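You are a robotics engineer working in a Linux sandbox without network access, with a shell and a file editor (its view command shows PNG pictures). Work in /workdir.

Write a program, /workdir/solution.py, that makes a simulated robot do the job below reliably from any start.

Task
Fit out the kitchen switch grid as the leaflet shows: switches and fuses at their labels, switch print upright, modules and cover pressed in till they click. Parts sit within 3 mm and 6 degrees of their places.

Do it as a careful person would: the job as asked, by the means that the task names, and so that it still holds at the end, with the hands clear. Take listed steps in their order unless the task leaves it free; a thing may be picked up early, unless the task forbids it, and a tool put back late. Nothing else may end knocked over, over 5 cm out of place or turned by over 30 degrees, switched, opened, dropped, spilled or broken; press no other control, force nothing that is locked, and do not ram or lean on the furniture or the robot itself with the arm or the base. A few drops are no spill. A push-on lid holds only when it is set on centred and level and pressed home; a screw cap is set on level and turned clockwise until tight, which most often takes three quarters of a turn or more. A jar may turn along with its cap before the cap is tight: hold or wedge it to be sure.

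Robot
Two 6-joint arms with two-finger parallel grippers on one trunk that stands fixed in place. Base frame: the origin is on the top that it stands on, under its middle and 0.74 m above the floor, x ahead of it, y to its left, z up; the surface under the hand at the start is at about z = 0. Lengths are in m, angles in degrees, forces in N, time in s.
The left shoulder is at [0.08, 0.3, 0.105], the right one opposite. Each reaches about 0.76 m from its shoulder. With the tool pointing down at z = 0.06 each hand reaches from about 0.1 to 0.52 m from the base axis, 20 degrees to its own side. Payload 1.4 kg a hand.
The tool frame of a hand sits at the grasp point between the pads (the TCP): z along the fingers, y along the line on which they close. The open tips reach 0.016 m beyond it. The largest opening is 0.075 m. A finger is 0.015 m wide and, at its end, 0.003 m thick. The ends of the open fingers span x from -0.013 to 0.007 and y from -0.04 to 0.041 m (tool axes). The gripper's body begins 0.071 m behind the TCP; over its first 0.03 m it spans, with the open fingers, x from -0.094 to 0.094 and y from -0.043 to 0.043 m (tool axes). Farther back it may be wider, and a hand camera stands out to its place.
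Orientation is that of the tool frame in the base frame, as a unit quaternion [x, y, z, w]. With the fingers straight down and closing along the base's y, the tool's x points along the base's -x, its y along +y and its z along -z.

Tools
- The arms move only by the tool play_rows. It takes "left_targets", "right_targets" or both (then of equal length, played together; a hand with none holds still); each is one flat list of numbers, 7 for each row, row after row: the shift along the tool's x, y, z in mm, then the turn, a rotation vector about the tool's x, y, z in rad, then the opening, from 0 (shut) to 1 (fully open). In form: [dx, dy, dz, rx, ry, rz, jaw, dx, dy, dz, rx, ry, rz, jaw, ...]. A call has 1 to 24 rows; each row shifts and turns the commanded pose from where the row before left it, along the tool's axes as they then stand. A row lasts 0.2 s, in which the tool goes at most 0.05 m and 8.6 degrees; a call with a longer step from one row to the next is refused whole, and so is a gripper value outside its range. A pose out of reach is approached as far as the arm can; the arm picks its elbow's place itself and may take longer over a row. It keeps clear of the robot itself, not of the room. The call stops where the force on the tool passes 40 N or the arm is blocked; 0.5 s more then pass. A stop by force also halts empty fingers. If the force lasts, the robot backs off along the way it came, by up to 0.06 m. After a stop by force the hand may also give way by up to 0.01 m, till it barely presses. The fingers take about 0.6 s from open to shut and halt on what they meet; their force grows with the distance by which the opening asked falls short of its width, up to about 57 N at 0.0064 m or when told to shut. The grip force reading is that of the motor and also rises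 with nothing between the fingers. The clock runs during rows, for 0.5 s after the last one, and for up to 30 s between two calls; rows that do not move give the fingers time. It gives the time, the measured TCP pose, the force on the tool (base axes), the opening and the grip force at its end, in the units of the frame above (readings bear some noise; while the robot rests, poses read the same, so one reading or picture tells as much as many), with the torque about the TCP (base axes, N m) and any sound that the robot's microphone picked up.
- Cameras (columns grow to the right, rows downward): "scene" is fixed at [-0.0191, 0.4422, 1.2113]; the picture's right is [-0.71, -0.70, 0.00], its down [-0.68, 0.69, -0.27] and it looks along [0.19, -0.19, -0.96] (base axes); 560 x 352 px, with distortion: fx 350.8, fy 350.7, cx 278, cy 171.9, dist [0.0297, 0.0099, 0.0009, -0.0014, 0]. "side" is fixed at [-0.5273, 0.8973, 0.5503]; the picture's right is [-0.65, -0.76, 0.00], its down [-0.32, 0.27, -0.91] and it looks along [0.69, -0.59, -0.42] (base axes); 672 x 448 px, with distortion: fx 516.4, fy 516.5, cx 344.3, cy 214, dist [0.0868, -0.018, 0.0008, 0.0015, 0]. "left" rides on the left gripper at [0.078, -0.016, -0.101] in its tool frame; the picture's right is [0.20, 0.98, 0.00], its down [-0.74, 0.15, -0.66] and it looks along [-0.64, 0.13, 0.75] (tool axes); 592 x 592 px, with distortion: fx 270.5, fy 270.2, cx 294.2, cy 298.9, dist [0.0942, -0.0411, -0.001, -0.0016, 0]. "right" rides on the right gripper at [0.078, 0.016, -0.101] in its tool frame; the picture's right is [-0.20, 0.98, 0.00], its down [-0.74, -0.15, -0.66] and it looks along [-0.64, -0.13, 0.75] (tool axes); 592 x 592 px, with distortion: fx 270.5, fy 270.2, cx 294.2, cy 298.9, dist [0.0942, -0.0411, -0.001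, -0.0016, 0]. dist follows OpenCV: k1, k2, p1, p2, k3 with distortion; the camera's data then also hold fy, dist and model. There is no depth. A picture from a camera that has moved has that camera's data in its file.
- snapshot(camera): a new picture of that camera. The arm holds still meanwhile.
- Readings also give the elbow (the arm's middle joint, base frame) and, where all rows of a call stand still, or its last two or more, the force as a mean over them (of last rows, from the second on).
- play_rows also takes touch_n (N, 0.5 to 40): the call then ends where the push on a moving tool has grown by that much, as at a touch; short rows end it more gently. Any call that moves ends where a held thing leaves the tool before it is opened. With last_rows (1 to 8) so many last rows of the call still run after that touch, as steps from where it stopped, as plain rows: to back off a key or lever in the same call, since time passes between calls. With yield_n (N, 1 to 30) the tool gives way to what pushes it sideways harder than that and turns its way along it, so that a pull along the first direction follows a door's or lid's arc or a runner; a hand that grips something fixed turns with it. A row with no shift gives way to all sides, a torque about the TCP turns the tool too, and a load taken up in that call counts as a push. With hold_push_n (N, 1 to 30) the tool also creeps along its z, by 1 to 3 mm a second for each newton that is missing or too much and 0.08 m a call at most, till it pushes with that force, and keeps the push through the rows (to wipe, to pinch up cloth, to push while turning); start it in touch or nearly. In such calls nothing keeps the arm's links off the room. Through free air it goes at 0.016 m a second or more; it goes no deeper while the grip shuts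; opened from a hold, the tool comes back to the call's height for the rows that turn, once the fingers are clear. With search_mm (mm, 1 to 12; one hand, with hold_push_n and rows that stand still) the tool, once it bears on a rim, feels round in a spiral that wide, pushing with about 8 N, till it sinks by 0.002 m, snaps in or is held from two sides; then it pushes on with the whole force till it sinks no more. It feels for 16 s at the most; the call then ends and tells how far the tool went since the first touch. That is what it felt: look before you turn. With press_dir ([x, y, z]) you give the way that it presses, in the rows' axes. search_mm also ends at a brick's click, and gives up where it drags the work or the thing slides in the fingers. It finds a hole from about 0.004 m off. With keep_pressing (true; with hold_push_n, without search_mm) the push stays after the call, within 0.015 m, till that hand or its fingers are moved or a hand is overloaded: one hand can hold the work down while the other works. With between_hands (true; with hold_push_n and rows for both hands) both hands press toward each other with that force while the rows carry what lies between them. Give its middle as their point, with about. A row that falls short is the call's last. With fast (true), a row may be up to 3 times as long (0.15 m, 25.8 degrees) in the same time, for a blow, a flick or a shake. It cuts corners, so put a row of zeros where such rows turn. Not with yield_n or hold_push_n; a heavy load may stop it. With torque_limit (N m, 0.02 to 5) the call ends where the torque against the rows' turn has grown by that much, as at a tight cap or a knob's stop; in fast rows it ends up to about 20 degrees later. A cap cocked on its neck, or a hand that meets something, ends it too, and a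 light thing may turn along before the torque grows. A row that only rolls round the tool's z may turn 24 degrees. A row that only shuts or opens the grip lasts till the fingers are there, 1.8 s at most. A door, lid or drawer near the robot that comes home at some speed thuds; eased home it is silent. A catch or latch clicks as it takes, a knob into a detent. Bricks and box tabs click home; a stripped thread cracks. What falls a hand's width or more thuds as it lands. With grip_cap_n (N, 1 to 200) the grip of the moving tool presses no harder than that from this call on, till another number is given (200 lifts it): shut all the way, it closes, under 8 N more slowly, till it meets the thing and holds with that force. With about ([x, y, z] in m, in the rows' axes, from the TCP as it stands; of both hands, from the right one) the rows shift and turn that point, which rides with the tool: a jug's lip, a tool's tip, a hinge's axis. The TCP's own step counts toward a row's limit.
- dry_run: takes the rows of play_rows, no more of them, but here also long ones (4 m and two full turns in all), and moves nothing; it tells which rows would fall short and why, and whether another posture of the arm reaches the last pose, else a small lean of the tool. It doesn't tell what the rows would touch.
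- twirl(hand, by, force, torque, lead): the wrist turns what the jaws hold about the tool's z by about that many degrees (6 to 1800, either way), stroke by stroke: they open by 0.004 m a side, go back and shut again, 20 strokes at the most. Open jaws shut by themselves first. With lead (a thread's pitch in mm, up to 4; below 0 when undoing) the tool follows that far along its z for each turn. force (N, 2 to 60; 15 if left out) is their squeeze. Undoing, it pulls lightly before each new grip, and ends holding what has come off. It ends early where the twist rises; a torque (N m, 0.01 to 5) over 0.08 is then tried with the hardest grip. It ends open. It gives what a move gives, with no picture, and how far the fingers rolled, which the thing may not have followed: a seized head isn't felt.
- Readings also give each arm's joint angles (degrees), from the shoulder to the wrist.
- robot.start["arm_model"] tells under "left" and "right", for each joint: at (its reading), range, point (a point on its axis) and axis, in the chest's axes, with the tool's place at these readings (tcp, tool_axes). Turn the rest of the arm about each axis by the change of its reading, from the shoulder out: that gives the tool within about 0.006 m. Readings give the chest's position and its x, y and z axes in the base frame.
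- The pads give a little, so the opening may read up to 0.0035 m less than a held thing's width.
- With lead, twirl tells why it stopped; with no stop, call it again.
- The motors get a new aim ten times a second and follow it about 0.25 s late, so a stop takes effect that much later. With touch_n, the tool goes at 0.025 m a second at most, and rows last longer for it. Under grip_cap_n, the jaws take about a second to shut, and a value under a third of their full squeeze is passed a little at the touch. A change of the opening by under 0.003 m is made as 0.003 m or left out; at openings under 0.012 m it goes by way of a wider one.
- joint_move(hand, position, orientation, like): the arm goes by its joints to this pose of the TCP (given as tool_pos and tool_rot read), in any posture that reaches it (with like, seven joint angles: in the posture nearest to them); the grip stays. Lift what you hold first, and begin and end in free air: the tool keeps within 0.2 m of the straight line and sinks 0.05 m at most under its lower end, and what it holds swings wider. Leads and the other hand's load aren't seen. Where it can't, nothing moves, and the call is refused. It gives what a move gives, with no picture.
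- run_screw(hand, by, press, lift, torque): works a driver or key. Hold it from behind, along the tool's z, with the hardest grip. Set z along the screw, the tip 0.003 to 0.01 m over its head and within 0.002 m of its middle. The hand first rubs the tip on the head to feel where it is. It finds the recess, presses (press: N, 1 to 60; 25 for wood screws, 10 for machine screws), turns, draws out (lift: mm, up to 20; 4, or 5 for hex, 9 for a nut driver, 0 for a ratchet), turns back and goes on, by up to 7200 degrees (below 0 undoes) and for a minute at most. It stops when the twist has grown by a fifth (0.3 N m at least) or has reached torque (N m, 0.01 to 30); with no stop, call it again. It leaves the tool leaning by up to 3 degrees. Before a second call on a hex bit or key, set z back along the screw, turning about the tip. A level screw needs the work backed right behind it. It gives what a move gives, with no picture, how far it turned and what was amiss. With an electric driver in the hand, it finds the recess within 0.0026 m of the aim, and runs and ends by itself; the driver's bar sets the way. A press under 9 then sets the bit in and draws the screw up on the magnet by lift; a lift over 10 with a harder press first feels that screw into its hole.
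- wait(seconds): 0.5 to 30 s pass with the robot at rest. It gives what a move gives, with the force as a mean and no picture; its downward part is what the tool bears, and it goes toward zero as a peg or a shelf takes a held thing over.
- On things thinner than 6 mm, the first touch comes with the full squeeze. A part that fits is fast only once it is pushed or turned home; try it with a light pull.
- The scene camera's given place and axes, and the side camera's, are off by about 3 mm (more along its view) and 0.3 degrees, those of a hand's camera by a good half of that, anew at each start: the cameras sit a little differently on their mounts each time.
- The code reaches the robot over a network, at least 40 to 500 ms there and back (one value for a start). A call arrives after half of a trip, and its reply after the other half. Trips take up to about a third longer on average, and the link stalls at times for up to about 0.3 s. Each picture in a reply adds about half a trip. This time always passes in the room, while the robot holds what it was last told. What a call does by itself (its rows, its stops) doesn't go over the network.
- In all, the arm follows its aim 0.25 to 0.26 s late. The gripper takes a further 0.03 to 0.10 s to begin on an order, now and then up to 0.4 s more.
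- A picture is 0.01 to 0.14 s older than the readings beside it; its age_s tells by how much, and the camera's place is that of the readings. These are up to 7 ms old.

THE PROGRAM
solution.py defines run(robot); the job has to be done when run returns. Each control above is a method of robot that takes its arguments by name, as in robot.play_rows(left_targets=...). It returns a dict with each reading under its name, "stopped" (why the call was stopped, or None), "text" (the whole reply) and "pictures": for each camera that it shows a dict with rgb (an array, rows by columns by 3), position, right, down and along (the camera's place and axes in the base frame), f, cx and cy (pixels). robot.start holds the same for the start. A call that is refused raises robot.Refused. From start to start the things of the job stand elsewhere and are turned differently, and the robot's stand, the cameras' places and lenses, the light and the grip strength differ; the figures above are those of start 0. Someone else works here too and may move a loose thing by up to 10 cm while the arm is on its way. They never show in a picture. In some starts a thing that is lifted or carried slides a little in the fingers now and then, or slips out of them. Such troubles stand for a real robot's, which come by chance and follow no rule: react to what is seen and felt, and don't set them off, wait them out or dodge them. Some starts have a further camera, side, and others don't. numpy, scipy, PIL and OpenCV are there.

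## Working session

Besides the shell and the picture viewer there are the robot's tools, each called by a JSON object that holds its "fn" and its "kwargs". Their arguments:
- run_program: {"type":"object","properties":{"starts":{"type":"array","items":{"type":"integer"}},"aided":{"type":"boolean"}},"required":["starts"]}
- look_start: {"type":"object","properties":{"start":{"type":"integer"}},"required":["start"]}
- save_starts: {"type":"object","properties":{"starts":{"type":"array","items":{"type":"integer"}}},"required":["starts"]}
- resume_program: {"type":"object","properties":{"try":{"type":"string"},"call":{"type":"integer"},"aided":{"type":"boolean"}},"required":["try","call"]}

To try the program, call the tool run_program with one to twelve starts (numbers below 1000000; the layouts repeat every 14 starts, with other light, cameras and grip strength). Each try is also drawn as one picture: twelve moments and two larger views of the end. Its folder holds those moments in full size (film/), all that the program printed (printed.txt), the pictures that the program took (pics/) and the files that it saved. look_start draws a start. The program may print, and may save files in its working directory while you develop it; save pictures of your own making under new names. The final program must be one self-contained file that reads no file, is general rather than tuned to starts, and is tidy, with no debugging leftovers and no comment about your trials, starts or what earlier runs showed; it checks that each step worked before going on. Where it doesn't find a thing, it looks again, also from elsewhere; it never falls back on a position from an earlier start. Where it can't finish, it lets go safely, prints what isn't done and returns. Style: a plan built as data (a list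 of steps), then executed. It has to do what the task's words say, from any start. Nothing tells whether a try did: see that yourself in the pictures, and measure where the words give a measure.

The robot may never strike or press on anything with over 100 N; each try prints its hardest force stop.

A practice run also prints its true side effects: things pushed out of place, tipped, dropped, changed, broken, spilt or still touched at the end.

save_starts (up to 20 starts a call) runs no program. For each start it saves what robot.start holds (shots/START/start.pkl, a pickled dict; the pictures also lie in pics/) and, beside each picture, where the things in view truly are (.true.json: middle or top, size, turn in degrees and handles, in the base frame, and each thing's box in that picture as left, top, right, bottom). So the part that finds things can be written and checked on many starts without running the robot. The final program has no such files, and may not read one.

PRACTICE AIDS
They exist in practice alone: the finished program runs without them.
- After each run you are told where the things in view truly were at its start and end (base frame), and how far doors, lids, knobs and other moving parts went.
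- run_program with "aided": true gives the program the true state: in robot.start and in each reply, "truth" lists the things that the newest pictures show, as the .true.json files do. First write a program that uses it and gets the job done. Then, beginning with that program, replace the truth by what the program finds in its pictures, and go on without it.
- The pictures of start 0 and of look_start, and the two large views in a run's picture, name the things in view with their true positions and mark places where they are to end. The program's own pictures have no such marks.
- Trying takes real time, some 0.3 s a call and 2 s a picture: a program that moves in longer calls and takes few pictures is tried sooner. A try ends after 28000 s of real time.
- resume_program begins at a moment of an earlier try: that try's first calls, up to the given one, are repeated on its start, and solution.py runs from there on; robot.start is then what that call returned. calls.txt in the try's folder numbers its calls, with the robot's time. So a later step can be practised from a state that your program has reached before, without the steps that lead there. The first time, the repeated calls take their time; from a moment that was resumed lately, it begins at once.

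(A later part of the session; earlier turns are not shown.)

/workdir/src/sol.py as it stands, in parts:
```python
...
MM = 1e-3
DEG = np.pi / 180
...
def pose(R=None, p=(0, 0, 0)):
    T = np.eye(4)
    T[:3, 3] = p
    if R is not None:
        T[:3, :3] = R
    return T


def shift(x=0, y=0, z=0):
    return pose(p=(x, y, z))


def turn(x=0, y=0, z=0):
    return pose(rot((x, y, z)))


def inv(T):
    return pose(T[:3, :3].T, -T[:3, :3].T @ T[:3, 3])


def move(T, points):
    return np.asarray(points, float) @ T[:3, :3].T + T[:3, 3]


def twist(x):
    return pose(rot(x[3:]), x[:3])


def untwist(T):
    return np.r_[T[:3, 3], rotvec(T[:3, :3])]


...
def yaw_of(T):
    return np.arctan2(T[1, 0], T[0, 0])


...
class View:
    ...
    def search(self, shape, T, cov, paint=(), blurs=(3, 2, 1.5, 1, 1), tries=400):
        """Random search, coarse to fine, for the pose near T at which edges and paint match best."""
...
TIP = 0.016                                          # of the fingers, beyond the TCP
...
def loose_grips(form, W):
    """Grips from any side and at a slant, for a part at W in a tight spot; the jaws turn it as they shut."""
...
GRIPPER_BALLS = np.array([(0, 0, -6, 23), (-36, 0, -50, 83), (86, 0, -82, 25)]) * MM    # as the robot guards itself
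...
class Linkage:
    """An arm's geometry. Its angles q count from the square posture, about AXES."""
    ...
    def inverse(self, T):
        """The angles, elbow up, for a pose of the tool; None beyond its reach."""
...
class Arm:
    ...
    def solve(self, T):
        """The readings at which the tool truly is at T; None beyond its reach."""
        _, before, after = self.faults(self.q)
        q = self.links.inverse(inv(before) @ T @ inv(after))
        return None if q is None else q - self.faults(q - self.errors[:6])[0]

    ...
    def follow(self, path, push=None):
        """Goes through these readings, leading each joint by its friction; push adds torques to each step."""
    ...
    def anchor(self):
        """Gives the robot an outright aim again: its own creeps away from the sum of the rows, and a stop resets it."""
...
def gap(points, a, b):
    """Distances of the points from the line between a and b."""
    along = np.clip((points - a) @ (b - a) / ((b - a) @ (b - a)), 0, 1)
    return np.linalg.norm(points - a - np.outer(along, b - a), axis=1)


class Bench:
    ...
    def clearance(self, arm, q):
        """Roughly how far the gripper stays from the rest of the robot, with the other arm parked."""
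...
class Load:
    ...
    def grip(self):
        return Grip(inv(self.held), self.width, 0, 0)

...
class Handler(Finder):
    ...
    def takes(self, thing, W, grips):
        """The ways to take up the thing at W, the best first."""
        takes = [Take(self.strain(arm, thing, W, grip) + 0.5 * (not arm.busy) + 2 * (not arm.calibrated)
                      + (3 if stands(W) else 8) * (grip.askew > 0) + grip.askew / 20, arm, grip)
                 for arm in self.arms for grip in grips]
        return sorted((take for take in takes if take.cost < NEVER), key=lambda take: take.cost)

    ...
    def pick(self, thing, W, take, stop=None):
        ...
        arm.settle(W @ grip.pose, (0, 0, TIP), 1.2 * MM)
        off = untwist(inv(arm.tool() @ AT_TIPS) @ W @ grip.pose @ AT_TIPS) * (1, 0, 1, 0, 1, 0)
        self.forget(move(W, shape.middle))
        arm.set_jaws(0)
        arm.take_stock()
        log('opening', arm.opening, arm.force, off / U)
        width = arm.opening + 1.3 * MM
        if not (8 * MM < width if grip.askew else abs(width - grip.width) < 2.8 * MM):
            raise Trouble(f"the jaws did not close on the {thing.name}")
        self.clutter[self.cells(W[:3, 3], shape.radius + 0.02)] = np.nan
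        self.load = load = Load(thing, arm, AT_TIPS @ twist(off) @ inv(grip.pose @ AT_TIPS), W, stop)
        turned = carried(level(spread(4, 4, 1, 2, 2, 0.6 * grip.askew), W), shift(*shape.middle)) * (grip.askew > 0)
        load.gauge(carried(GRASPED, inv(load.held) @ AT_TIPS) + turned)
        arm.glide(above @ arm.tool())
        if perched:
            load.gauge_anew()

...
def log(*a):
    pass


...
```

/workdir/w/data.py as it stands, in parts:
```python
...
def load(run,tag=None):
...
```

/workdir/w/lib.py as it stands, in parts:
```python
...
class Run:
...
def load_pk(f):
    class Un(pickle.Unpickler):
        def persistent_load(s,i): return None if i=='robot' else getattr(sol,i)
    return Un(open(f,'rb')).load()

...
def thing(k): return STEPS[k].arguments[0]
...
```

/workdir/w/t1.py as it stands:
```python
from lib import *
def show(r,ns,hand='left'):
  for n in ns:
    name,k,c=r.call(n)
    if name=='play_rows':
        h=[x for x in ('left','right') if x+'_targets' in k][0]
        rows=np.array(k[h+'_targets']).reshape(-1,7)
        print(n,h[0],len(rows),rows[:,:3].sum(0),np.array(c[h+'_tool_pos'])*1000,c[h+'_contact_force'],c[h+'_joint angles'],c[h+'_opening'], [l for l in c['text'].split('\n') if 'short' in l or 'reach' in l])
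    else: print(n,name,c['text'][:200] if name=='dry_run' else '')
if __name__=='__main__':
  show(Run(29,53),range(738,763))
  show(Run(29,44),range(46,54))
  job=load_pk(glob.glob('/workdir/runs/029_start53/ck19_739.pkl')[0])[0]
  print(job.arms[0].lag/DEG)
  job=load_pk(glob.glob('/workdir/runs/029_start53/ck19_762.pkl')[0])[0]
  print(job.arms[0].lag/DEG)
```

```bash
cd /workdir; for s in 74 76; do grep -B12 -A12 "jaws did not close" runs/031_start$s/log.txt | grep -v "errors\|sighted" | cut -c1-170; echo; done; cd w; cat > t7.py <<'E'
from t1 import *
import re
for st in (74,76):
    n=[int(l[1:l.index(']')]) for l in open(f'/workdir/runs/031_start{st}/log.txt') if 'jaws did not' in l][0]
    show(Run(31,st),range(n-14,n+3))
E
python t7.py
```

```text
[18]   measure part 18 0.67 [ 0.06 -0.03  0.15 -0.04 -0.53  0.04] ('at', array([ 135.96, -351.48,    1.18]), np.float64(-78.1))
[19] fuse module [ 0.14 -0.35  0.  ] -78.133 None [-0.  0.  1.]
[59] relay 11.6141 ('right', -30, np.float64(0.044451674048300804), array([ 0.36, -0.38,  0.  ]), array([0., 0., 1.]))
[63]   measure part 63 0.69 [ 0.16  0.07 -0.37 -0.06 -0.42 -0.17] ('at', array([ 135.93, -351.24,    1.04]), np.float64(-78.2))
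[63] pick 0.003 0.5666
[66] opening 0.0 [ 1.  -0.6  0.3] [-0.64  0.    1.74 -0.   -0.2  -0.  ]
[66] TROUBLE the jaws did not close on the fuse module
[68] === step 8 t 77.3 real 119 MB 218 fit the hob's fuse module
[74]   second 74 0.6555 1.3813 [ 0.09 -0.28  0.41  0.    0.   -0.28] [ 0. -0.  1.]
[74] fuse module [ 0.12 -0.34  0.  ] -49.6829 None [ 0. -0.  1.]
[99] TROUBLE there is no way to bring the fuse module within reach

[18]   measure part 18 0.53 [-0.17  0.06 -0.23  0.05 -0.39  0.2 ] ('at', array([ 152.3 , -355.92,   -0.39]), np.float64(-112.6))
[19] fuse module [ 0.15 -0.36 -0.  ] -112.6309 None [0. 0. 1.]
[36] relay 6.1445 ('right', -10, np.float64(0.044437170626973096), array([ 0.32, -0.4 ,  0.  ]), array([0., 0., 1.]))
[38] relay 6.1445 ('right', -10, np.float64(0.044437170626973096), array([ 0.32, -0.38,  0.  ]), array([0., 0., 1.]))
[42]   measure part 42 0.62 [-0.1  -0.93  0.67 -0.09 -0.56  1.17] ('at', array([ 151.89, -355.53,   -0.04]), np.float64(-111.4))
[42] pick 0.0026 1.3355
[45] opening 0.0 [-0.3 -1.7  1.5] [-0.28 -0.    2.23 -0.   -0.02  0.  ]
[45] TROUBLE the jaws did not close on the fuse module
[47] === step 8 t 71.2 real 118 MB 216 fit the hob's fuse module
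[53]   second 53 0.5788 -0.151 [-0.51 -0.16 -0.02 -0.    0.    0.12] [ 0. -0.  1.]
[53] fuse module [ 0.15 -0.33  0.  ] -75.8806 None [ 0. -0.  1.]
[87] relay 6.3578 ('right', -20, np.float64(0.043328697508859634), array([ 0.32, -0.38,  0.  ]), array([0., 0., 1.]))
[91]   measure part 91 0.55 [-1.82 -0.64  0.58 -0.09  0.01  0.19] ('at', array([ 145.77, -325.65,    0.37]), np.float64(-75.7))
[91] pick 0.0061 0.9436

52 dry_run every row is in reach
53 dry_run right hand would fall short: row 6, 7, 8, 9, 10, 11, 12, 13, 14, 15, 16, 17 (row 6: the arm would meet the robot's body; short by 0.002 m and 5.0 degrees; no clear posture reaches the last pose from h
54 dry_run right hand would fall short: row 7, 10, 11, 12, 14, 15 (row 7: the arm would meet the robot's body; short by 0.013 m and 0.0 degrees; no clear posture reaches the last pose from here; it does with the
55 dry_run right hand would fall short: row 7, 12 (row 7: the arm would meet the robot's body; short by 0.013 m and 0.0 degrees; no clear posture reaches the last pose from here)
56 dry_run right hand would fall short: row 9, 10, 11, 12, 13, 14, 15, 16, 17 (row 9: the arm would meet the robot's body; short by 0.018 m and 1.0 degrees; no clear posture reaches the last pose from here; it d
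57 dry_run right hand would fall short: row 8, 9, 11, 12, 14, 15, 16, 17 (row 8: the arm would meet the robot's body; short by 0.008 m and 0.0 degrees; no clear posture reaches the last pose from here; it does w
58 dry_run right hand would fall short: row 12 (row 12: the arm would meet the robot's body; short by 0.035 m and 0.0 degrees; no clear posture reaches the last pose from here; it does with the tool turned by [-
59 dry_run right hand would fall short: row 11, 12, 15 (row 11: the arm would meet the robot's body; short by 0.003 m and 0.0 degrees; no clear posture reaches the last pose from here; it does with the tool turn
60 r 10 [-194.98   75.26   11.83] [ 365.  -385.1  125.2] [-2.8, 1.1, -0.9] [-15.2, 16.8, 0.0, 84.8, 75.5, 90.0, -2.4] 0.0749 []
61 snapshot 
62 r 13 [192.09 -75.02  90.32] [ 143.8 -371.1   71.3] [0.4, 0.4, 1.9] [-38.2, 2.0, 0.0, 126.1, 79.2, 90.8, -2.2] 0.0528 []
63 snapshot 
64 r 3 [-6.52  2.92 11.39] [ 145.9 -369.7   58.6] [-0.5, -1.0, 0.5] [-37.7, 3.6, 0.0, 127.7, 76.1, 90.6, -1.5] 0.0528 []
65 r 3 [-8.53  0.35 16.57] [ 146.8 -369.5   39.3] [-0.6, -0.9, 0.2] [-37.4, 6.0, 0.0, 130.1, 71.2, 90.4, -1.2] 0.0528 []
66 r 1 [0. 0. 0.] [ 147.9 -367.    40.4] [1.0, -0.6, 0.3] [-37.6, 6.0, 0.0, 130.0, 71.6, 89.4, -1.2] 0.0 []
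67 r 1 [0. 0. 0.] [ 147.9 -366.4   39.9] [-0.4, -0.3, 1.4] [-37.3, 6.0, 0.0, 130.2, 71.5, 89.5, -1.1] 0.0101 []
68 r 4 [ 16.21   1.91 -33.5 ] [ 147.4 -365.1   71.2] [-0.4, 0.8, -0.6] [-37.3, 2.3, 0.0, 126.1, 79.3, 89.4, -1.0] 0.0101 []
31 dry_run right hand would fall short: row 17 (row 17: the arm would meet the robot's body; short by 0.008 m and 0.0 degrees; no clear posture reaches the last pose from here; it does with the tool turned by [5
32 dry_run right hand would fall short: row 14, 17 (row 14: the arm would meet the robot's body; short by 0.028 m and 0.0 degrees; no clear posture reaches the last pose from here; it does with the tool turned b
33 dry_run every row is in reach
34 dry_run right hand would fall short: row 14 (row 14: the arm would meet the robot's body; short by 0.003 m and 0.0 degrees; another posture of the arm reaches the last pose)
35 dry_run right hand would fall short: row 9, 10, 12, 13, 14, 15, 16, 17 (row 9: the arm would meet the robot's body; short by 0.009 m and 0.0 degrees; no clear posture reaches the last pose from here; it does 
36 dry_run every row is in reach
37 r 8 [-144.97   48.37   -2.79] [ 315.6 -396.9  124. ] [-3.3, 0.6, -0.7] [-21.4, 11.8, 0.0, 92.2, 78.1, 90.1, 4.6] 0.0751 []
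38 snapshot 
39 r 4 [12.39 16.13 -0.13] [ 316.4 -379.3  122.8] [2.7, -0.3, 2.1] [-17.8, 10.8, 0.0, 93.7, 77.8, 90.2, 4.0] 0.0751 []
40 snapshot 
41 r 16 [ 117.6  -105.48   63.09] [ 155.4 -365.    77. ] [0.0, 0.7, 1.1] [-49.6, -15.2, 0.0, 131.9, 74.7, 86.4, 27.6] 0.0529 []
42 snapshot 
43 r 3 [-0.9  -0.46 11.76] [ 155.2 -362.6   64.9] [-0.5, -0.4, 0.8] [-48.1, -15.2, 0.0, 134.5, 71.6, 87.0, 27.8] 0.0529 []
44 r 3 [-2.9   0.95 18.32] [ 155.6 -362.3   47. ] [-0.5, -0.4, 0.9] [-48.0, -13.8, 0.0, 137.8, 67.0, 86.9, 27.8] 0.0529 []
45 r 1 [0. 0. 0.] [ 155.3 -362.4   46.4] [-0.3, -1.7, 1.5] [-48.1, -13.8, 0.0, 137.9, 66.8, 86.9, 27.8] 0.0 []
46 r 1 [0. 0. 0.] [ 155.2 -362.4   46.2] [-0.8, -0.2, 0.5] [-48.1, -13.7, 0.0, 137.9, 66.8, 86.9, 27.8] 0.01 []
47 r 4 [  3.3    0.98 -37.49] [ 156.4 -362.8   78.3] [0.9, 0.5, -1.2] [-48.0, -16.1, 0.0, 132.0, 74.8, 86.9, 28.0] 0.01 []
```

```bash
cd /workdir/w && grep -h "relay" ../runs/031_start{60,88,59,73}/log.txt | cut -c1-120; cat > t8.py <<'E'
from lib import *
import re
def data(run,st):
    r=Run(run,st); job=load_pk(sorted(glob.glob(r.dir+'/ck*.pkl'))[-1])[0]; C={}; out=[]
    for a in job.arms: a.errors=np.zeros(24)
    for n,(name,k,c) in enumerate(r.L['calls'],1):
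        if isinstance(c,tuple): continue
        if name=='joint_move': C[k['hand']]=pose(Rotation.from_quat(k['orientation']).as_matrix(),k['position'])
        for a in job.arms:
            h=a.hand
            if h+'_targets' in k and h in C:
                T=C[h]; Ts=[]
                for x in np.array(k[h+'_targets']).reshape(-1,7): T=T@twist(x[:6]*(MM,MM,MM,1,1,1)); Ts.append(T)
                if name=='play_rows':
                    C[h]=T
                    if c['stopped'] or 'out of reach' in c['text']: del C[h]
                else:
                    m=re.search(r'short: row ([\d, ]+) \((.*?);',c['text']); bad=[int(x) for x in m.group(1).split(',')] if m else []
                    for i,T in enumerate(Ts,1):
                        q=a.links.inverse(T)
                        if q is not None and (not bad or i<=bad[0]): out.append((run,st,n,i,h,q,T,x[6],i in bad,m and m.group(2)[8:],job.clearance(a,q)))
    return out
if __name__=='__main__':
    D=[]
    for d in sorted(glob.glob('/workdir/runs/0[23]*/log.pkl')):
        run,st=re.search(r'(\d+)_start(\d+)',d).groups()
        if int(run)<27: continue
        try: D+=data(int(run),st)
        except Exception as e: print(d,e)
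    pickle.dump(D,open('dry.pkl','wb'))
    print(Counter(x[9] for x in D if x[8]))
    for lo in np.arange(-0.02,0.04,0.005): 
        s=[x[8] for x in D if lo<=x[-1]<lo+0.005]; print(round(lo,3),len(s),sum(s))
E
python t8.py
```

```text
[59] relay 12.1704 ('right', -30, np.float64(0.043144485895342866), array([ 0.34, -0.38,  0.  ]), array([0., 0., 1.]))
[59] relay 7.7723 ('right', -20, np.float64(0.04336861705911088), array([ 0.34, -0.38,  0.  ]), array([0., 0., 1.]))
[241] relay 4.3334 ('right', -20, 0.0344, array([ 0.26, -0.5 ,  0.  ]), array([0., 0., 1.]))
[131] relay 2.2661 ('right', -20, 0.0234, array([ 0.32, -0.2 ,  0.  ]), array([0., 0., 1.]))
[230] relay 2.7098 ('right', -20, 0.0234, array([ 0.24, -0.18,  0.  ]), array([0., 0., 1.]))
[129] relay 2.7141 ('right', -20, 0.0234, array([ 0.32, -0.2 ,  0.  ]), array([0., 0., 1.]))
[254] relay 2.8528 ('right', -20, 0.0234, array([ 0.28, -0.26,  0.  ]), array([0., 0., 1.]))
Counter({"the arm would meet the robot's body": 343, "he arm would meet the robot's body": 187, 'the arm would meet the other arm': 2})
-0.02 66 3
-0.015 153 32
-0.01 250 76
-0.005 552 107
0.0 989 137
0.005 1300 113
0.01 1452 45
0.015 1493 7
0.02 1265 1
0.025 1335 0
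0.03 957 0
0.035 573 0
```

```bash
cd /workdir/w && cat > t9.py <<'E'
from lib import *
from scipy.optimize import least_squares
D=pickle.load(open('dry.pkl','rb'))
D=[x for x in D if x[-1]<0.03 and not (x[8] and 'other' in x[9])]
job=load_pk(sorted(glob.glob('/workdir/runs/031_start74/ck*.pkl'))[-1])[0]
arms={a.hand:a for a in job.arms}
print([a.links.points for a in job.arms])
rows=[]
for x in D:
    a=arms[x[4]]; q=x[5]; T=x[6]; foot=a.links.base
    balls=move(T,GRIPPER_BALLS[:,:3]); (_,sh,_),(_,el,_)=a.links.rods(q)[:2]
    rods=[(foot+(0,0,.05),sh,.032),(sh,el,.015),(np.zeros(3),np.array([0,0,.9]),.064),(foot+(-.01,-.072,.013),foot+(-.01,.072,.013),.042)]
    g=np.array([gap(balls,a_,b)-GRIPPER_BALLS[:,3]-r for a_,b,r in rods]); i=np.unravel_index(g.argmin(),g.shape)
    rows.append((i,g.min(),x[8]))
for key in sorted(set(r[0] for r in rows)):
    s=[(r[1],r[2]) for r in rows if r[0]==key]; g,b=np.array(s).T
    print(key,len(s),int(b.sum()),[f'{int(b[(g>=lo)&(g<lo+.005)].sum())}/{((g>=lo)&(g<lo+.005)).sum()}' for lo in np.arange(-.02,.03,.005)])
print(Counter((x[0],x[1]) for x in D if x[8]))
E
python t9.py; grep -n "dry_run" -r ../parts | head; ls /workdir/w/*guard* /workdir/w/*dry* 2>/dev/null; grep -l dry_run *.py
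```

```text
[array([[0.06, 0.3 , 0.06],
       [0.08, 0.3 , 0.11],
       [0.08, 0.3 , 0.37],
       [0.33, 0.3 , 0.43],
       [0.36, 0.3 , 0.36],
       [0.33, 0.3 , 0.32]]), array([[ 0.06, -0.3 ,  0.06],
       [ 0.08, -0.3 ,  0.11],
       [ 0.08, -0.3 ,  0.37],
       [ 0.33, -0.3 ,  0.43],
       [ 0.36, -0.3 ,  0.36],
       [ 0.33, -0.3 ,  0.32]])]
(np.int64(0), np.int64(1)) 3209 198 ['0/0', '4/5', '12/23', '43/119', '77/281', '46/421', '12/579', '2/691', '0/554', '0/534']
(np.int64(0), np.int64(2)) 403 63 ['0/0', '2/4', '12/16', '7/19', '5/25', '24/58', '4/56', '0/88', '0/64', '0/64']
(np.int64(1), np.int64(2)) 2431 166 ['1/1', '15/16', '46/78', '45/204', '32/378', '19/380', '7/352', '1/283', '0/310', '0/426']
(np.int64(2), np.int64(1)) 1669 10 ['2/58', '1/105', '2/103', '2/151', '3/188', '0/269', '0/213', '0/204', '0/153', '0/129']
(np.int64(2), np.int64(2)) 787 3 ['0/7', '0/13', '0/25', '0/52', '0/92', '0/140', '0/154', '0/125', '0/74', '2/72']
(np.int64(3), np.int64(1)) 413 90 ['0/0', '8/8', '4/4', '11/11', '20/23', '22/31', '20/69', '4/92', '1/106', '0/69']
Counter({(31, '74'): 208, (31, '88'): 49, (28, '46'): 39, (31, '60'): 38, (31, '76'): 37, (29, '54'): 19, (31, '59'): 18, (28, '49'): 17, (27, '40'): 15, (27, '35'): 14, (27, '37'): 14, (31, '73'): 14, (29, '56'): 12, (27, '39'): 9, (29, '44'): 8, (29, '53'): 7, (28, '48'): 5, (28, '42'): 4, (27, '41'): 3})
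../parts/50_arm.py:164:        return "fall short" not in self.robot.dry_run(**{self.hand + "_targets": np.ravel(rows).tolist()})["text"]
/workdir/w/dry.pkl
t1.py
t44.py
```

```bash
cd /workdir/runs && for d in *_start{4,18,32,46,6,20,34,48,62}; do [ -f $d/log.txt ] && echo $d && grep -A1 -E "fuse module \[ ?0.1[345] +-0.3[56]" $d/log.txt | cut -c1-140; done; cd ../w; cat > t10.py <<'E'
from lib import *
job=load_pk(glob.glob('/workdir/runs/031_start74/ck07*.pkl')[0])[0]
th=thing(7)
for W in (shift(.13596,-.35148,0.001)@turn(z=-78.1*DEG),shift(.152,-.3559,0)@turn(z=-112.6*DEG)):
  grips=[*th.form.grips,*loose_grips(th.form,W)]
  print()
  for t in job.takes(th,W,grips)[:45]:
    T=W@t.grip.pose
    print(round(t.cost,1),t.grip.lean,round(t.grip.width*1000,1),t.grip.askew,move(inv(W),move(T,(0,0,TIP)))*1000,'yaw',round(yaw_of(T)/DEG),t.arm.solve(T)/DEG,np.array([job.clearance(t.arm,t.arm.solve(shift(z=z)@T)) for z in (0,.032,.06)])*1000)
E
python t10.py
```

```text
011_start4
013_start4
015_start4
028_start46
020_start20
022_start20
023_start20
[548] fuse module [ 0.15 -0.35  0.  ] -111.0424 None [-0. -0.  1.]
[564] relay 6.2684 ('right', -20, 0.042, array([ 0.32, -0.38,  0.  ]), array([0., 0., 1.]))
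024_start20
025_start20
026_start20
[482] fuse module [ 0.15 -0.35  0.  ] -111.3294 None [-0. -0.  1.]
[497] relay 6.3424 ('right', -10, np.float64(0.04439315890998226), array([ 0.32, -0.4 ,  0.  ]), array([0., 0., 1.]))
028_start48
[199] fuse module [ 0.15 -0.35  0.  ] -112.0113 None [0. 0. 1.]
[212] relay 7.1361 ('right', -10, np.float64(0.04444954220917868), array([ 0.32, -0.4 ,  0.  ]), array([0., 0., 1.]))

5.2 -10 23.4 0 [ 0.   -4.9  26.54] yaw -168 [-16.06 -23.8   54.12 -24.31  -4.59  29.84] [-8.77 -9.62 -2.62]
5.2 -20 23.4 0 [ 0.   -4.9  27.55] yaw -168 [-11.44 -12.05  50.83 -22.96  -7.71  24.36] [ 0.95 -2.08  2.57]
5.3 -10 34.4 0 [-4.9   0.   26.54] yaw 102 [-55.87 -22.32  53.4  -24.51   3.68 -19.71] [-7.84 -8.68 -1.74]
6.2 -20 34.4 0 [-4.9   0.   27.55] yaw 102 [-59.44 -10.37  49.75 -22.82   6.16 -15.38] [-4.8  -1.02  3.59]
6.6 -10 37.4 1 [ 7.    0.   26.54] yaw 102 [-57.5  -19.31  51.61 -25.6    3.41 -18.1 ] [0.7  1.58 7.94]
7.2 -10 37.4 1 [-0.   -0.   26.54] yaw 102 [-56.57 -21.07  52.68 -24.98   3.56 -19.02] [-3.68 -4.49  2.2 ]
7.4 0 37.4 1 [ 7.   0.  25.5] yaw 102 [-52.69 -31.34  55.48 -27.05  -0.06 -23.21] [-8.08 -7.06  1.28]
7.4 -30 34.4 0 [-4.9 -0.  28.5] yaw 102 [-61.8    1.19  45.97 -20.4    7.92 -11.99] [-6.21  5.89  8.09]
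7.4 -10 26.4 1 [ 0.    7.   26.54] yaw -168 [-13.97 -20.86  52.44 -25.39  -4.26  27.77] [1.31 0.54 6.95]
7.6 -20 37.4 1 [ 7.    0.   27.55] yaw 102 [-60.62  -7.61  47.54 -23.24   5.77 -14.27] [ 0.52  9.47 13.71]
7.6 0 26.4 1 [ 0.   7.  25.5] yaw -168 [-20.17 -32.44  55.9  -26.45   0.07  34.27] [-8.92 -7.9   0.51]
7.9 -20 26.4 1 [ 0.    0.   27.55] yaw -168 [-10.79 -10.91  49.97 -23.16  -7.5   23.74] [5.1  2.17 6.66]
8.0 -20 43.3 21 [ 6.58  2.39 27.55] yaw 122 [-49.33  -5.33  45.66 -22.97   2.92  -6.01] [ 4.22  9.74 15.56]
8.0 -20 26.4 1 [ 0.    7.   27.55] yaw -168 [ -9.93  -9.3   48.71 -23.39  -7.22  22.91] [11.1   8.32 12.6 ]
8.0 -20 37.4 1 [ 0.    0.   27.55] yaw 102 [-59.94  -9.22  48.86 -23.01   6.   -14.9 ] [-2.72  3.27  7.72]
8.2 -20 43.3 21 [-0.    0.   27.55] yaw 122 [-49.    -6.95  47.05 -22.77   3.03  -6.31] [ 1.18  6.7  12.84]
8.3 -10 26.4 1 [ 0.    0.   26.54] yaw -168 [-15.17 -22.59  53.44 -24.77  -4.45  28.95] [-4.65 -5.47  1.27]
8.3 0 37.4 1 [ 0.   0.  25.5] yaw 102 [-51.29 -33.18  56.26 -26.    -0.05 -24.61] [-14.02 -12.94  -4.15]
8.4 0 26.4 1 [ 0.   0.  25.5] yaw -168 [-21.95 -34.17  56.61 -25.44   0.06  36.05] [-14.77 -13.69  -4.84]
8.6 -30 43.3 21 [ 6.58  2.39 28.5 ] yaw 122 [-50.33   5.87  41.1  -19.42   3.78  -4.48] [12.22 14.36 17.65]
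8.7 -10 36.8 21 [-2.39  6.58 26.54] yaw -148 [ -4.38 -25.21  54.8  -24.43  -5.79  38.1 ] [ -9.43 -10.29  -3.25]
8.8 -10 43.3 21 [ 0.    0.   26.54] yaw 122 [-47.39 -18.94  51.4  -25.3    1.81  -8.33] [-9.2   1.63  7.99]
9.0 -10 43.3 21 [ 6.58  2.39 26.54] yaw 122 [-47.83 -17.15  50.24 -25.91   1.73  -7.89] [-9.12  4.68 12.62]
9.1 0 43.3 21 [ 0.   0.  25.5] yaw 122 [-44.84 -31.62  55.6  -26.88  -0.02 -11.06] [-13.22  -7.85   0.55]
9.2 -30 43.3 21 [-0.   0.  28.5] yaw 122 [-50.08   4.43  42.68 -19.58   3.91  -4.7 ] [ 8.18 10.88 14.68]
9.2 0 36.8 21 [ 0.   0.  25.5] yaw 172 [-28.26 -32.17  55.81 -26.58   0.05  22.35] [-12.39  -8.28   0.16]
9.3 10 43.3 21 [ 6.58  2.39 26.54] yaw 122 [-41.66 -42.89  58.46 -28.27  -2.81 -14.03] [-14.25 -11.22  -1.01]
9.3 10 36.8 21 [ 2.39  6.58 26.54] yaw 172 [-33.12 -42.92  58.43 -27.7    4.24  26.85] [-14.49 -11.45  -1.22]
9.5 -10 36.8 21 [-0.   -0.   26.54] yaw -148 [ -6.17 -26.85  55.64 -23.83  -6.04  39.88] [-14.38 -15.28  -7.92]
9.5 -30 37.4 1 [ 7.   0.  28.5] yaw 102 [-62.71   3.67  43.41 -20.2    7.48 -11.19] [-0.08 16.51 18.53]
9.6 -10 43.3 21 [ 6.58 -2.39 26.54] yaw 82 [-67.12 -22.95  53.73 -24.9    4.98 -28.39] [-12.92  -8.82  -1.87]
9.8 -20 43.0 41 [ 4.5   5.36 27.55] yaw 152 [-32.52  -4.77  45.12 -22.89  -1.5    6.42] [-4.53  2.    8.8 ]
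9.8 -10 43.3 21 [ 0.    0.   26.54] yaw 82 [-65.64 -24.64  54.65 -24.27   5.21 -29.85] [-14.04 -13.9   -6.62]
9.9 -10 36.8 21 [ 2.39  6.58 26.54] yaw 172 [-23.62 -18.01  50.72 -25.83  -2.6   17.53] [-8.33  7.1  13.8 ]
9.9 -10 36.8 21 [ 0.    0.   26.54] yaw 172 [-24.31 -19.78  51.85 -25.21  -2.72  18.21] [-8.34  1.08  7.47]
10.1 -30 37.4 1 [ 0.   0.  28.5] yaw 102 [-62.18   2.22  44.92 -20.33   7.73 -11.65] [-3.79 10.24 12.36]
10.1 -20 36.8 21 [ 0.    0.   27.55] yaw 172 [-21.78  -7.88  47.7  -22.9   -4.59  15.17] [ 2.35  8.71 13.79]
10.1 -20 36.8 21 [ 2.39  6.58 27.55] yaw 172 [-21.28  -6.27  46.34 -23.11  -4.42  14.69] [ 4.64 11.52 17.84]
10.2 -20 44.4 41 [ 5.36  4.5  27.55] yaw 142 [-38.12  -4.58  44.98 -22.86  -0.02   2.28] [-4.85  1.57  8.27]
10.4 -30 44.4 41 [-0.   0.  28.5] yaw 142 [-38.09   5.16  41.89 -19.31  -0.03   2.28] [1.5  4.38 8.51]
10.7 -30 43.0 41 [ 4.5   5.36 28.5 ] yaw 152 [-31.98   6.42  40.45 -19.2   -1.95   5.67] [ 7.16  9.37 12.89]
11.8 -20 43.0 41 [ 0.    0.   27.55] yaw 152 [-32.68  -6.38  46.53 -22.7   -1.56   6.58] [-10.11  -2.73   4.8 ]
11.8 -20 44.4 41 [ 0.    0.   27.55] yaw 142 [-38.12  -6.19  46.4  -22.67  -0.02   2.28] [-10.52  -3.24   4.19]
12.2 -30 44.4 41 [ 5.36  4.5  28.5 ] yaw 142 [-38.09   6.6   40.28 -19.13  -0.03   2.28] [ 6.97  9.07 12.49]
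12.2 -30 43.0 41 [-0.  -0.  28.5] yaw 152 [-32.11   4.98  42.05 -19.37  -2.02   5.78] [1.72 4.72 8.95]

3.9 -20 23.4 0 [ 0.   -4.9  27.55] yaw 157 [-28.68  -3.92  44.59 -23.28  -2.05   7.99] [-0.22  5.72 12.06]
6.0 -10 34.4 0 [-4.9  -0.   26.54] yaw 67 [-64.8  -26.56  55.8  -25.29   7.25 -45.16] [-11.31 -12.49  -5.56]
6.3 -10 44.4 41 [ 5.36  4.5  26.54] yaw 107 [-51.35 -15.17  49.12 -27.28   3.55 -18.73] [14.73 17.88 23.3 ]
6.7 -10 44.4 41 [ 0.   -0.   26.54] yaw 107 [-50.48 -16.85  50.25 -26.81   3.69 -19.59] [12.73 11.78 17.44]
6.7 -30 23.4 0 [ 0.  -4.9 28.5] yaw 157 [-27.96   7.19  39.81 -19.41  -2.68   6.96] [11.02 12.78 15.91]
7.0 0 44.4 41 [ 5.36  4.5  25.5 ] yaw 107 [-46.94 -26.77  53.56 -29.69  -0.02 -23.46] [ 8.41  9.04 16.15]
7.2 -10 43.3 21 [ 6.58  2.39 26.54] yaw 87 [-59.99 -18.82  51.49 -26.94   5.26 -30.  ] [ 3.55  7.37 13.23]
7.3 -20 43.0 41 [ 0.   -0.   27.55] yaw 117 [-48.63  -4.11  44.78 -23.66   4.67 -10.91] [14.9  23.27 27.24]
7.4 0 43.3 21 [ 6.58  2.39 25.5 ] yaw 87 [-52.94 -29.48  54.88 -28.32  -0.06 -37.46] [-0.57  0.1   7.73]
7.4 -20 26.4 1 [ 0.   -0.   27.55] yaw 157 [-28.53  -2.82  43.58 -23.36  -2.     7.85] [ 3.5   8.99 14.84]
7.4 -10 43.0 41 [-4.5   5.36 26.54] yaw -163 [-11.73 -17.44  50.5  -27.14  -4.75  30.99] [15.27 14.33 19.89]
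7.5 -10 43.3 21 [ 0.   -0.   26.54] yaw 87 [-58.6  -20.41  52.47 -26.46   5.47 -31.39] [1.93 2.3  8.4 ]
7.5 -20 44.4 41 [ 0.   -0.   27.55] yaw 107 [-53.66  -5.44  45.92 -23.94   6.29 -15.64] [15.15 19.7  23.43]
7.6 -10 36.8 21 [ 0.   -0.   26.54] yaw 177 [-21.16 -16.    49.61 -26.88  -3.1   20.53] [-0.56 15.92 21.41]
7.8 0 43.0 41 [-4.5   5.36 25.5 ] yaw -163 [-17.95 -28.38  54.28 -28.91   0.08  37.55] [ 5.43  6.07 13.34]
7.8 0 44.4 41 [ 0.  -0.  25.5] yaw 107 [-45.69 -28.53  54.42 -28.8   -0.02 -24.71] [ 2.43  3.09 10.54]
8.0 -10 43.0 41 [ 0.   -0.   26.54] yaw 117 [-46.34 -15.63  49.44 -26.87   2.75 -13.8 ] [ 3.29 15.23 20.75]
8.0 -20 26.4 1 [ 0.    7.   27.55] yaw 157 [-28.34  -1.26  42.1  -23.43  -1.93   7.67] [ 8.25 13.73 18.89]
8.2 -10 44.4 41 [ 0.   -0.   26.54] yaw -153 [ -8.95 -21.15  52.78 -26.44  -5.81  38.17] [4.59 3.57 9.6 ]
8.3 -10 43.3 21 [ 0.   -0.   26.54] yaw -133 [ -1.32 -26.53  55.64 -25.48  -7.39  50.51] [-7.46 -8.6  -1.92]
8.3 0 37.4 1 [ 7.  -0.  25.5] yaw 67 [-58.2  -33.26  56.52 -26.24  -0.09 -52.2 ] [-12.35 -11.6   -3.17]
8.4 10 36.8 21 [ 0.   -0.   26.54] yaw 177 [-31.54 -39.98  57.76 -29.66   4.85  30.74] [-8.16 -3.1   6.2 ]
8.4 -20 44.4 41 [ 5.36  4.5  27.55] yaw 107 [-54.31  -3.9   44.55 -24.03   6.07 -15.02] [18.84 25.92 29.48]
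8.4 0 36.8 21 [ 0.  -0.  25.5] yaw 177 [-25.18 -27.87  54.06 -29.14   0.06  24.78] [-8.32  6.54 13.79]
8.4 -10 26.4 1 [ 0.    7.   26.54] yaw 157 [-29.26 -12.7   47.32 -27.38  -1.11   8.8 ] [-13.     4.46  13.16]
8.5 0 44.4 41 [-5.36  4.5  25.5 ] yaw -153 [-15.06 -29.94  55.01 -28.1    0.08  44.66] [0.74 1.4  8.95]
8.5 0 43.3 21 [ 0.  -0.  25.5] yaw 87 [-50.98 -31.02  55.57 -27.5   -0.05 -39.42] [-5.39 -4.69  3.26]
8.5 10 44.4 41 [ 5.36  4.5  26.54] yaw 107 [-40.1  -38.44  57.26 -30.38  -5.33 -29.94] [-2.45 -0.    9.06]
8.6 -20 43.3 21 [ 6.58  2.39 27.55] yaw 87 [-64.77  -7.82  47.83 -24.66   9.04 -24.18] [ 2.08 14.21 18.09]
8.6 -20 43.0 41 [ 4.5   5.36 27.55] yaw 117 [-49.1   -2.56  43.36 -23.75   4.51 -10.47] [17.73 25.83 30.39]
8.6 -10 43.0 41 [ 0.   -0.   26.54] yaw -163 [-12.95 -19.06  51.54 -26.68  -4.94  32.21] [ 9.52  8.54 14.34]
8.6 -10 43.0 41 [ 4.5   5.36 26.54] yaw 117 [-46.97 -13.93  48.25 -27.34   2.64 -13.18] [ 4.42 21.7  26.97]
8.6 10 43.3 21 [ 6.58  2.39 26.54] yaw 87 [-42.42 -38.99  57.36 -27.95  -7.66 -47.57] [-9.44 -6.84  2.75]
8.7 0 43.0 41 [ 0.  -0.  25.5] yaw 117 [-42.86 -27.67  54.   -29.23  -0.   -17.54] [-2.95  5.93 13.22]
8.7 0 43.0 41 [ 0.  -0.  25.5] yaw -163 [-19.68 -29.98  55.04 -28.06   0.07  39.28] [-0.18  0.48  8.09]
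8.7 0 43.0 41 [ 4.5   5.36 25.5 ] yaw 117 [-43.77 -25.82  53.07 -30.13  -0.01 -16.63] [-3.91 12.3  19.24]
8.8 10 36.8 21 [-2.39  6.58 26.54] yaw 177 [-29.9  -38.15  57.16 -31.02   4.61  29.11] [-10.76   0.91  12.02]
8.8 -10 36.8 21 [-2.39  6.58 26.54] yaw 177 [-20.43 -14.31  48.43 -27.35  -2.98  19.82] [ 0.98 19.62 27.18]
8.9 10 43.0 41 [-4.5   5.36 26.54] yaw -163 [-27.33 -38.57  57.22 -28.91   7.05  46.47] [-4.57 -2.08  7.14]
8.9 10 43.0 41 [ 4.5   5.36 26.54] yaw 117 [-38.75 -38.23  57.21 -31.25  -4.   -21.36] [-4.63  2.52 11.4 ]
8.9 -20 36.8 21 [ 2.39  6.58 27.55] yaw 137 [-38.71  -1.11  42.01 -23.39   1.31  -1.39] [ 9.04 14.42 19.36]
8.9 -20 43.3 21 [ 0.   -0.   27.55] yaw 87 [-63.72  -9.35  49.06 -24.53   9.37 -25.18] [-0.09  8.94 12.98]
9.0 -10 44.4 41 [-5.36  4.5  26.54] yaw -153 [ -7.45 -19.59  51.83 -26.9   -5.59  36.68] [ 9.8   8.82 14.61]
9.0 0 44.4 41 [ 0.  -0.  25.5] yaw -153 [-17.16 -31.4   55.67 -27.3    0.07  46.76] [-4.27 -3.58  4.29]
9.0 -10 37.4 1 [ 0.   -0.   26.54] yaw 67 [-66.31 -25.54  55.29 -25.59   7.07 -43.65] [-11.04 -10.12  -3.35]
```

```bash
cd /workdir/w && cat > guard_script.py <<'E'
import re
rng=np.random.default_rng(int(abs(robot.start['left_tool_pos'][0])*1e6)%1000)
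out=[]
for arm in job.arms:
    arm.follow([arm.parked]); arm.goal=arm.parked; arm.anchor()
for k in range(900):
    arm=job.arms[k%2]; L=arm.links; sg=np.sign(L.base[1]); fw=L.forward
    column=rng.random()<0.3
    for _ in range(500):
        z=rng.uniform(0.015,0.06) if rng.random()<0.6 else rng.uniform(0.06,0.15)
        if column:
            b=rng.uniform(-20,85)*DEG*sg; d=np.array([np.cos(b),np.sin(b),0]); p0=d*0.22; p1=d*0.0
        else:
            b=rng.uniform(-60,110)*DEG*sg; d=np.array([np.cos(b),np.sin(b),0]); p0=L.base+d*0.24; p1=L.base+d*0.02
        lean=rng.uniform(0,45)*DEG; az=b+rng.normal(0,50)*DEG
        R=turn(*(np.cross(UP,[np.cos(az),np.sin(az),0])*lean))@turn(z=rng.uniform(-np.pi,np.pi))@DOWN
        if abs(R[2,1])>0.3: continue
        A=shift(*p0[:2],z)@R; B=shift(*p1[:2],z)@R
        qs=[L.inverse(shift(*(p0+(p1-p0)*s)[:2],z)@R) for s in (0,.3,.6)]
        if any(q is None or (q<L.low+.03).any() or (q>L.high-.03).any() for q in qs): continue
        if job.clearance(arm,qs[0])<0.03 or move(A,GRIPPER_BODY)[:,2].min()<0.005: continue
        break
    else: continue
    mid=arm.parked.copy(); mid[0]=np.clip(qs[0][0],-1,1); mid[5]=qs[0][5]
    path=list(np.linspace(arm.aim,mid,4))+list(np.linspace(mid,qs[0],5))[1:]
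    arm.jaw=float(rng.choice([0.4,0.7,1.0]))
    rows=arm.rows(path)+[np.r_[untwist(inv(A)@B)/(MM,MM,MM,1,1,1),arm.jaw]]
    try: text=robot.dry_run(**{arm.hand+'_targets':np.ravel(rows).tolist()})['text']
    except robot.Refused: continue
    out.append((arm.hand,A,B,arm.jaw,len(rows),text))
pickle.dump((out,{k:v for k,v in robot.start.items() if k!='pictures'}),open('guard.pkl','wb'))
E
echo '{"script":"/workdir/w/guard_script.py"}' > ../cfg.json
```

```text
(no output)
```

{"fn": "run_program", "kwargs": {"starts": [0,4,3]}}

```text
start 0: the program ran to its end; ended at 275 s after 904 calls; force stops 0; side effects: none; picture: runs/032_start0/film.png
truly, at the start (base frame, m): thirteen amp fuse carrier middle [0.137, -0.158, 0.023], turned 155.0 degrees; three amp fuse carrier middle [0.12, -0.086, 0.023], turned 155.0 degrees; three amp fuse carrier middle [0.179, -0.178, 0.023], turned 155.0 degrees; thirteen amp fuse carrier middle [0.204, -0.125, 0.023], turned 155.0 degrees; five amp fuse carrier middle [0.162, -0.106, 0.023], turned 155.0 degrees; thirteen amp fuse carrier middle [0.096, -0.139, 0.023], turned 155.0 degrees; locking frame middle [0.435, 0.607, 0.018], turned -96.0 degrees; oven switch module middle [0.404, 0.425, 0.019], turned -103.0 degrees; hob switch module middle [0.126, 0.485, 0.019], turned -70.0 degrees; hood switch module middle [0.313, 0.568, 0.019], turned -93.0 degrees; microwave switch module middle [0.239, 0.651, 0.019], turned -51.0 degrees; fridge switch module middle [0.109, 0.542, 0.019], turned -113.0 degrees; washer switch module middle [0.317, 0.462, 0.019], turned -87.0 degrees; fuse module middle [0.119, 0.2, 0.017], turned -62.0 degrees; fuse module middle [0.156, 0.06, 0.017], turned -78.0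 degrees; fuse module middle [0.09, 0.076, 0.017], turned -81.0 degrees
truly, at the end (base frame, m): thirteen amp fuse carrier middle [0.137, -0.158, 0.023], turned 155.0 degrees; three amp fuse carrier middle [0.12, -0.086, 0.023], turned 155.0 degrees; three amp fuse carrier middle [0.179, -0.178, 0.023], turned 155.0 degrees; thirteen amp fuse carrier middle [0.204, -0.125, 0.023], turned 155.0 degrees; five amp fuse carrier middle [0.162, -0.106, 0.023], turned 155.0 degrees; thirteen amp fuse carrier middle [0.096, -0.139, 0.023], turned 155.0 degrees; locking frame middle [0.435, 0.607, 0.018], turned -96.0 degrees; oven switch module middle [0.404, 0.425, 0.019], turned -103.0 degrees; hob switch module middle [0.126, 0.485, 0.019], turned -70.0 degrees; hood switch module middle [0.313, 0.568, 0.019], turned -93.0 degrees; microwave switch module middle [0.239, 0.651, 0.019], turned -51.0 degrees; fridge switch module middle [0.109, 0.542, 0.019], turned -113.0 degrees; washer switch module middle [0.317, 0.462, 0.019], turned -87.0 degrees; fuse module middle [0.119, 0.2, 0.017], turned -62.0 degrees; fuse module middle [0.156, 0.06, 0.017], turned -78.0 degrees; fuse module middle [0.09, 0.076, 0.017], turned -81.0 degrees

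start 4: the program ran to its end; ended at 118 s after 904 calls; force stops 0; side effects: none; picture: runs/032_start4/film.png
truly, at the start (base frame, m): thirteen amp fuse carrier middle [0.185, -0.646, 0.023], turned -147.0 degrees; three amp fuse carrier middle [0.114, -0.622, 0.023], turned -147.0 degrees; three amp fuse carrier middle [0.223, -0.621, 0.023], turned -147.0 degrees; thirteen amp fuse carrier middle [0.192, -0.572, 0.023], turned -147.0 degrees; five amp fuse carrier middle [0.153, -0.597, 0.023], turned -147.0 degrees; thirteen amp fuse carrier middle [0.146, -0.671, 0.023], turned -147.0 degrees; locking frame middle [0.407, 0.097, 0.018], turned -92.0 degrees; oven switch module middle [0.279, 0.056, 0.019], turned -93.0 degrees; hob switch module middle [0.12, -0.055, 0.019], turned -124.0 degrees; hood switch module middle [0.275, 0.124, 0.019], turned -89.0 degrees; microwave switch module middle [0.194, 0.115, 0.019], turned -74.0 degrees; fridge switch module middle [0.216, 0.0, 0.019], turned -72.0 degrees; washer switch module middle [0.407, -0.089, 0.019], turned -118.0 degrees; fuse module middle [0.143, -0.353, 0.017], turned -79.0 degrees; fuse module middle [0.107, -0.436, 0.017], turned -63.0 degrees; fuse module middle [0.085, -0.496, 0.017], turned -118.0 degrees
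truly, at the end (base frame, m): thirteen amp fuse carrier middle [0.185, -0.646, 0.023], turned -147.0 degrees; three amp fuse carrier middle [0.114, -0.622, 0.023], turned -147.0 degrees; three amp fuse carrier middle [0.223, -0.621, 0.023], turned -147.0 degrees; thirteen amp fuse carrier middle [0.192, -0.572, 0.023], turned -147.0 degrees; five amp fuse carrier middle [0.153, -0.597, 0.023], turned -147.0 degrees; thirteen amp fuse carrier middle [0.146, -0.671, 0.023], turned -147.0 degrees; locking frame middle [0.407, 0.097, 0.018], turned -92.0 degrees; oven switch module middle [0.279, 0.056, 0.019], turned -93.0 degrees; hob switch module middle [0.12, -0.055, 0.019], turned -124.0 degrees; hood switch module middle [0.275, 0.124, 0.019], turned -89.0 degrees; microwave switch module middle [0.194, 0.115, 0.019], turned -74.0 degrees; fridge switch module middle [0.216, 0.0, 0.019], turned -72.0 degrees; washer switch module middle [0.407, -0.089, 0.019], turned -118.0 degrees; fuse module middle [0.143, -0.353, 0.017], turned -79.0 degrees; fuse module middle [0.107, -0.436, 0.017], turned -63.0 degrees; fuse module middle [0.085, -0.496, 0.017], turned -118.0 degrees

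start 3: the program ran to its end; ended at 143 s after 904 calls; force stops 0; side effects: none; picture: runs/032_start3/film.png
truly, at the start (base frame, m): thirteen amp fuse carrier middle [0.264, -0.434, 0.023], turned -178.0 degrees; three amp fuse carrier middle [0.216, -0.377, 0.023], turned -178.0 degrees; three amp fuse carrier middle [0.31, -0.433, 0.023], turned -178.0 degrees; thirteen amp fuse carrier middle [0.308, -0.375, 0.023], turned -178.0 degrees; five amp fuse carrier middle [0.262, -0.376, 0.023], turned -178.0 degrees; thirteen amp fuse carrier middle [0.218, -0.435, 0.023], turned -178.0 degrees; locking frame middle [0.419, 0.237, 0.018], turned -103.0 degrees; oven switch module middle [0.262, 0.251, 0.019], turned -80.0 degrees; hob switch module middle [0.12, 0.184, 0.019], turned -132.0 degrees; hood switch module middle [0.285, 0.327, 0.019], turned -103.0 degrees; microwave switch module middle [0.17, 0.3, 0.019], turned -71.0 degrees; fridge switch module middle [0.214, 0.167, 0.019], turned -74.0 degrees; washer switch module middle [0.282, 0.17, 0.019], turned -86.0 degrees; fuse module middle [0.104, -0.061, 0.017], turned -91.0 degrees; fuse module middle [0.138, -0.162, 0.017], turned -67.0 degrees; fuse module middle [0.178, -0.293, 0.017], turned -114.0 degrees
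truly, at the end (base frame, m): thirteen amp fuse carrier middle [0.264, -0.434, 0.023], turned -178.0 degrees; three amp fuse carrier middle [0.216, -0.377, 0.023], turned -178.0 degrees; three amp fuse carrier middle [0.31, -0.433, 0.023], turned -178.0 degrees; thirteen amp fuse carrier middle [0.308, -0.375, 0.023], turned -178.0 degrees; five amp fuse carrier middle [0.262, -0.376, 0.023], turned -178.0 degrees; thirteen amp fuse carrier middle [0.218, -0.435, 0.023], turned -178.0 degrees; locking frame middle [0.419, 0.237, 0.018], turned -103.0 degrees; oven switch module middle [0.262, 0.251, 0.019], turned -80.0 degrees; hob switch module middle [0.12, 0.184, 0.019], turned -132.0 degrees; hood switch module middle [0.285, 0.327, 0.019], turned -103.0 degrees; microwave switch module middle [0.17, 0.3, 0.019], turned -71.0 degrees; fridge switch module middle [0.214, 0.167, 0.019], turned -74.0 degrees; washer switch module middle [0.282, 0.17, 0.019], turned -86.0 degrees; fuse module middle [0.104, -0.061, 0.017], turned -91.0 degrees; fuse module middle [0.138, -0.162, 0.017], turned -67.0 degrees; fuse module middle [0.178, -0.293, 0.017], turned -114.0 degrees
```

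```bash
cd /workdir/w && cat > g1.py <<'E'
from lib import *
import re
G=[]; C=Counter()
for st in (0,4,3):
    out,start=pickle.load(open(f'/workdir/runs/032_start{st}/guard.pkl','rb'))
    Ls={h:Linkage(start,h) for h in ('left','right')}
    for h,A,B,jaw,n,text in out:
        m=re.search(r'short: row ([\d, ]+) \(row \d+: (.*?); short by ([\d.]+) m and ([\d.]+) deg',text)
        if not m: C[text[:60]]+=1; continue
        first=int(m.group(1).split(',')[0]); C[first==n,m.group(2)]+=1
        if first==n:
            d=B[:3,3]-A[:3,3]; d/=np.linalg.norm(d); T=shift(*-d*float(m.group(3)))@B
            G.append(dict(st=st,h=h,T=T,d=d,jaw=jaw,why=m.group(2),deg=float(m.group(4)),short=float(m.group(3)),L=Ls[h],column=np.linalg.norm(B[:2,3])<.01,q=Ls[h].inverse(T)))
for k,v in C.most_common(): print(v,k)
pickle.dump(G,open('guard_pts.pkl','wb'))
print(Counter(g['deg'] for g in G).most_common(8)); print(out[5][-1]); print(out[8][-1])
for col in (0,1): print(Counter(round(g['short'],3) for g in G if g['column']==col and 'body' in g['why']).most_common(25))
E
python g1.py
```

```text
2637 (True, "the arm would meet the robot's body")
24 (True, 'joint 6 at its end (1 is at the shoulder)')
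24 (True, 'joint 4 at its end (1 is at the shoulder)')
14 every row is in reach
1 (False, "the arm would meet the robot's body")
[(0.0, 2684), (1.0, 1)]
right hand would fall short: row 8 (row 8: the arm would meet the robot's body; short by 0.117 m and 0.0 degrees; no clear posture reaches the last pose from here)
left hand would fall short: row 8 (row 8: the arm would meet the robot's body; short by 0.09 m and 0.0 degrees; no clear posture reaches the last pose from here)
[(0.092, 56), (0.106, 44), (0.095, 40), (0.088, 36), (0.105, 33), (0.104, 32), (0.102, 32), (0.098, 32), (0.096, 31), (0.114, 29), (0.136, 29), (0.099, 29), (0.089, 29), (0.107, 29), (0.103, 29), (0.113, 29), (0.132, 28), (0.111, 28), (0.112, 28), (0.09, 27), (0.109, 27), (0.084, 27), (0.131, 27), (0.11, 26), (0.093, 26)]
[(0.098, 35), (0.096, 23), (0.095, 20), (0.078, 20), (0.075, 18), (0.101, 18), (0.055, 17), (0.08, 17), (0.083, 16), (0.089, 16), (0.067, 15), (0.088, 15), (0.092, 15), (0.104, 15), (0.057, 15), (0.077, 14), (0.064, 14), (0.074, 13), (0.099, 13), (0.1, 13), (0.058, 13), (0.087, 12), (0.053, 12), (0.07, 12), (0.082, 12)]
```

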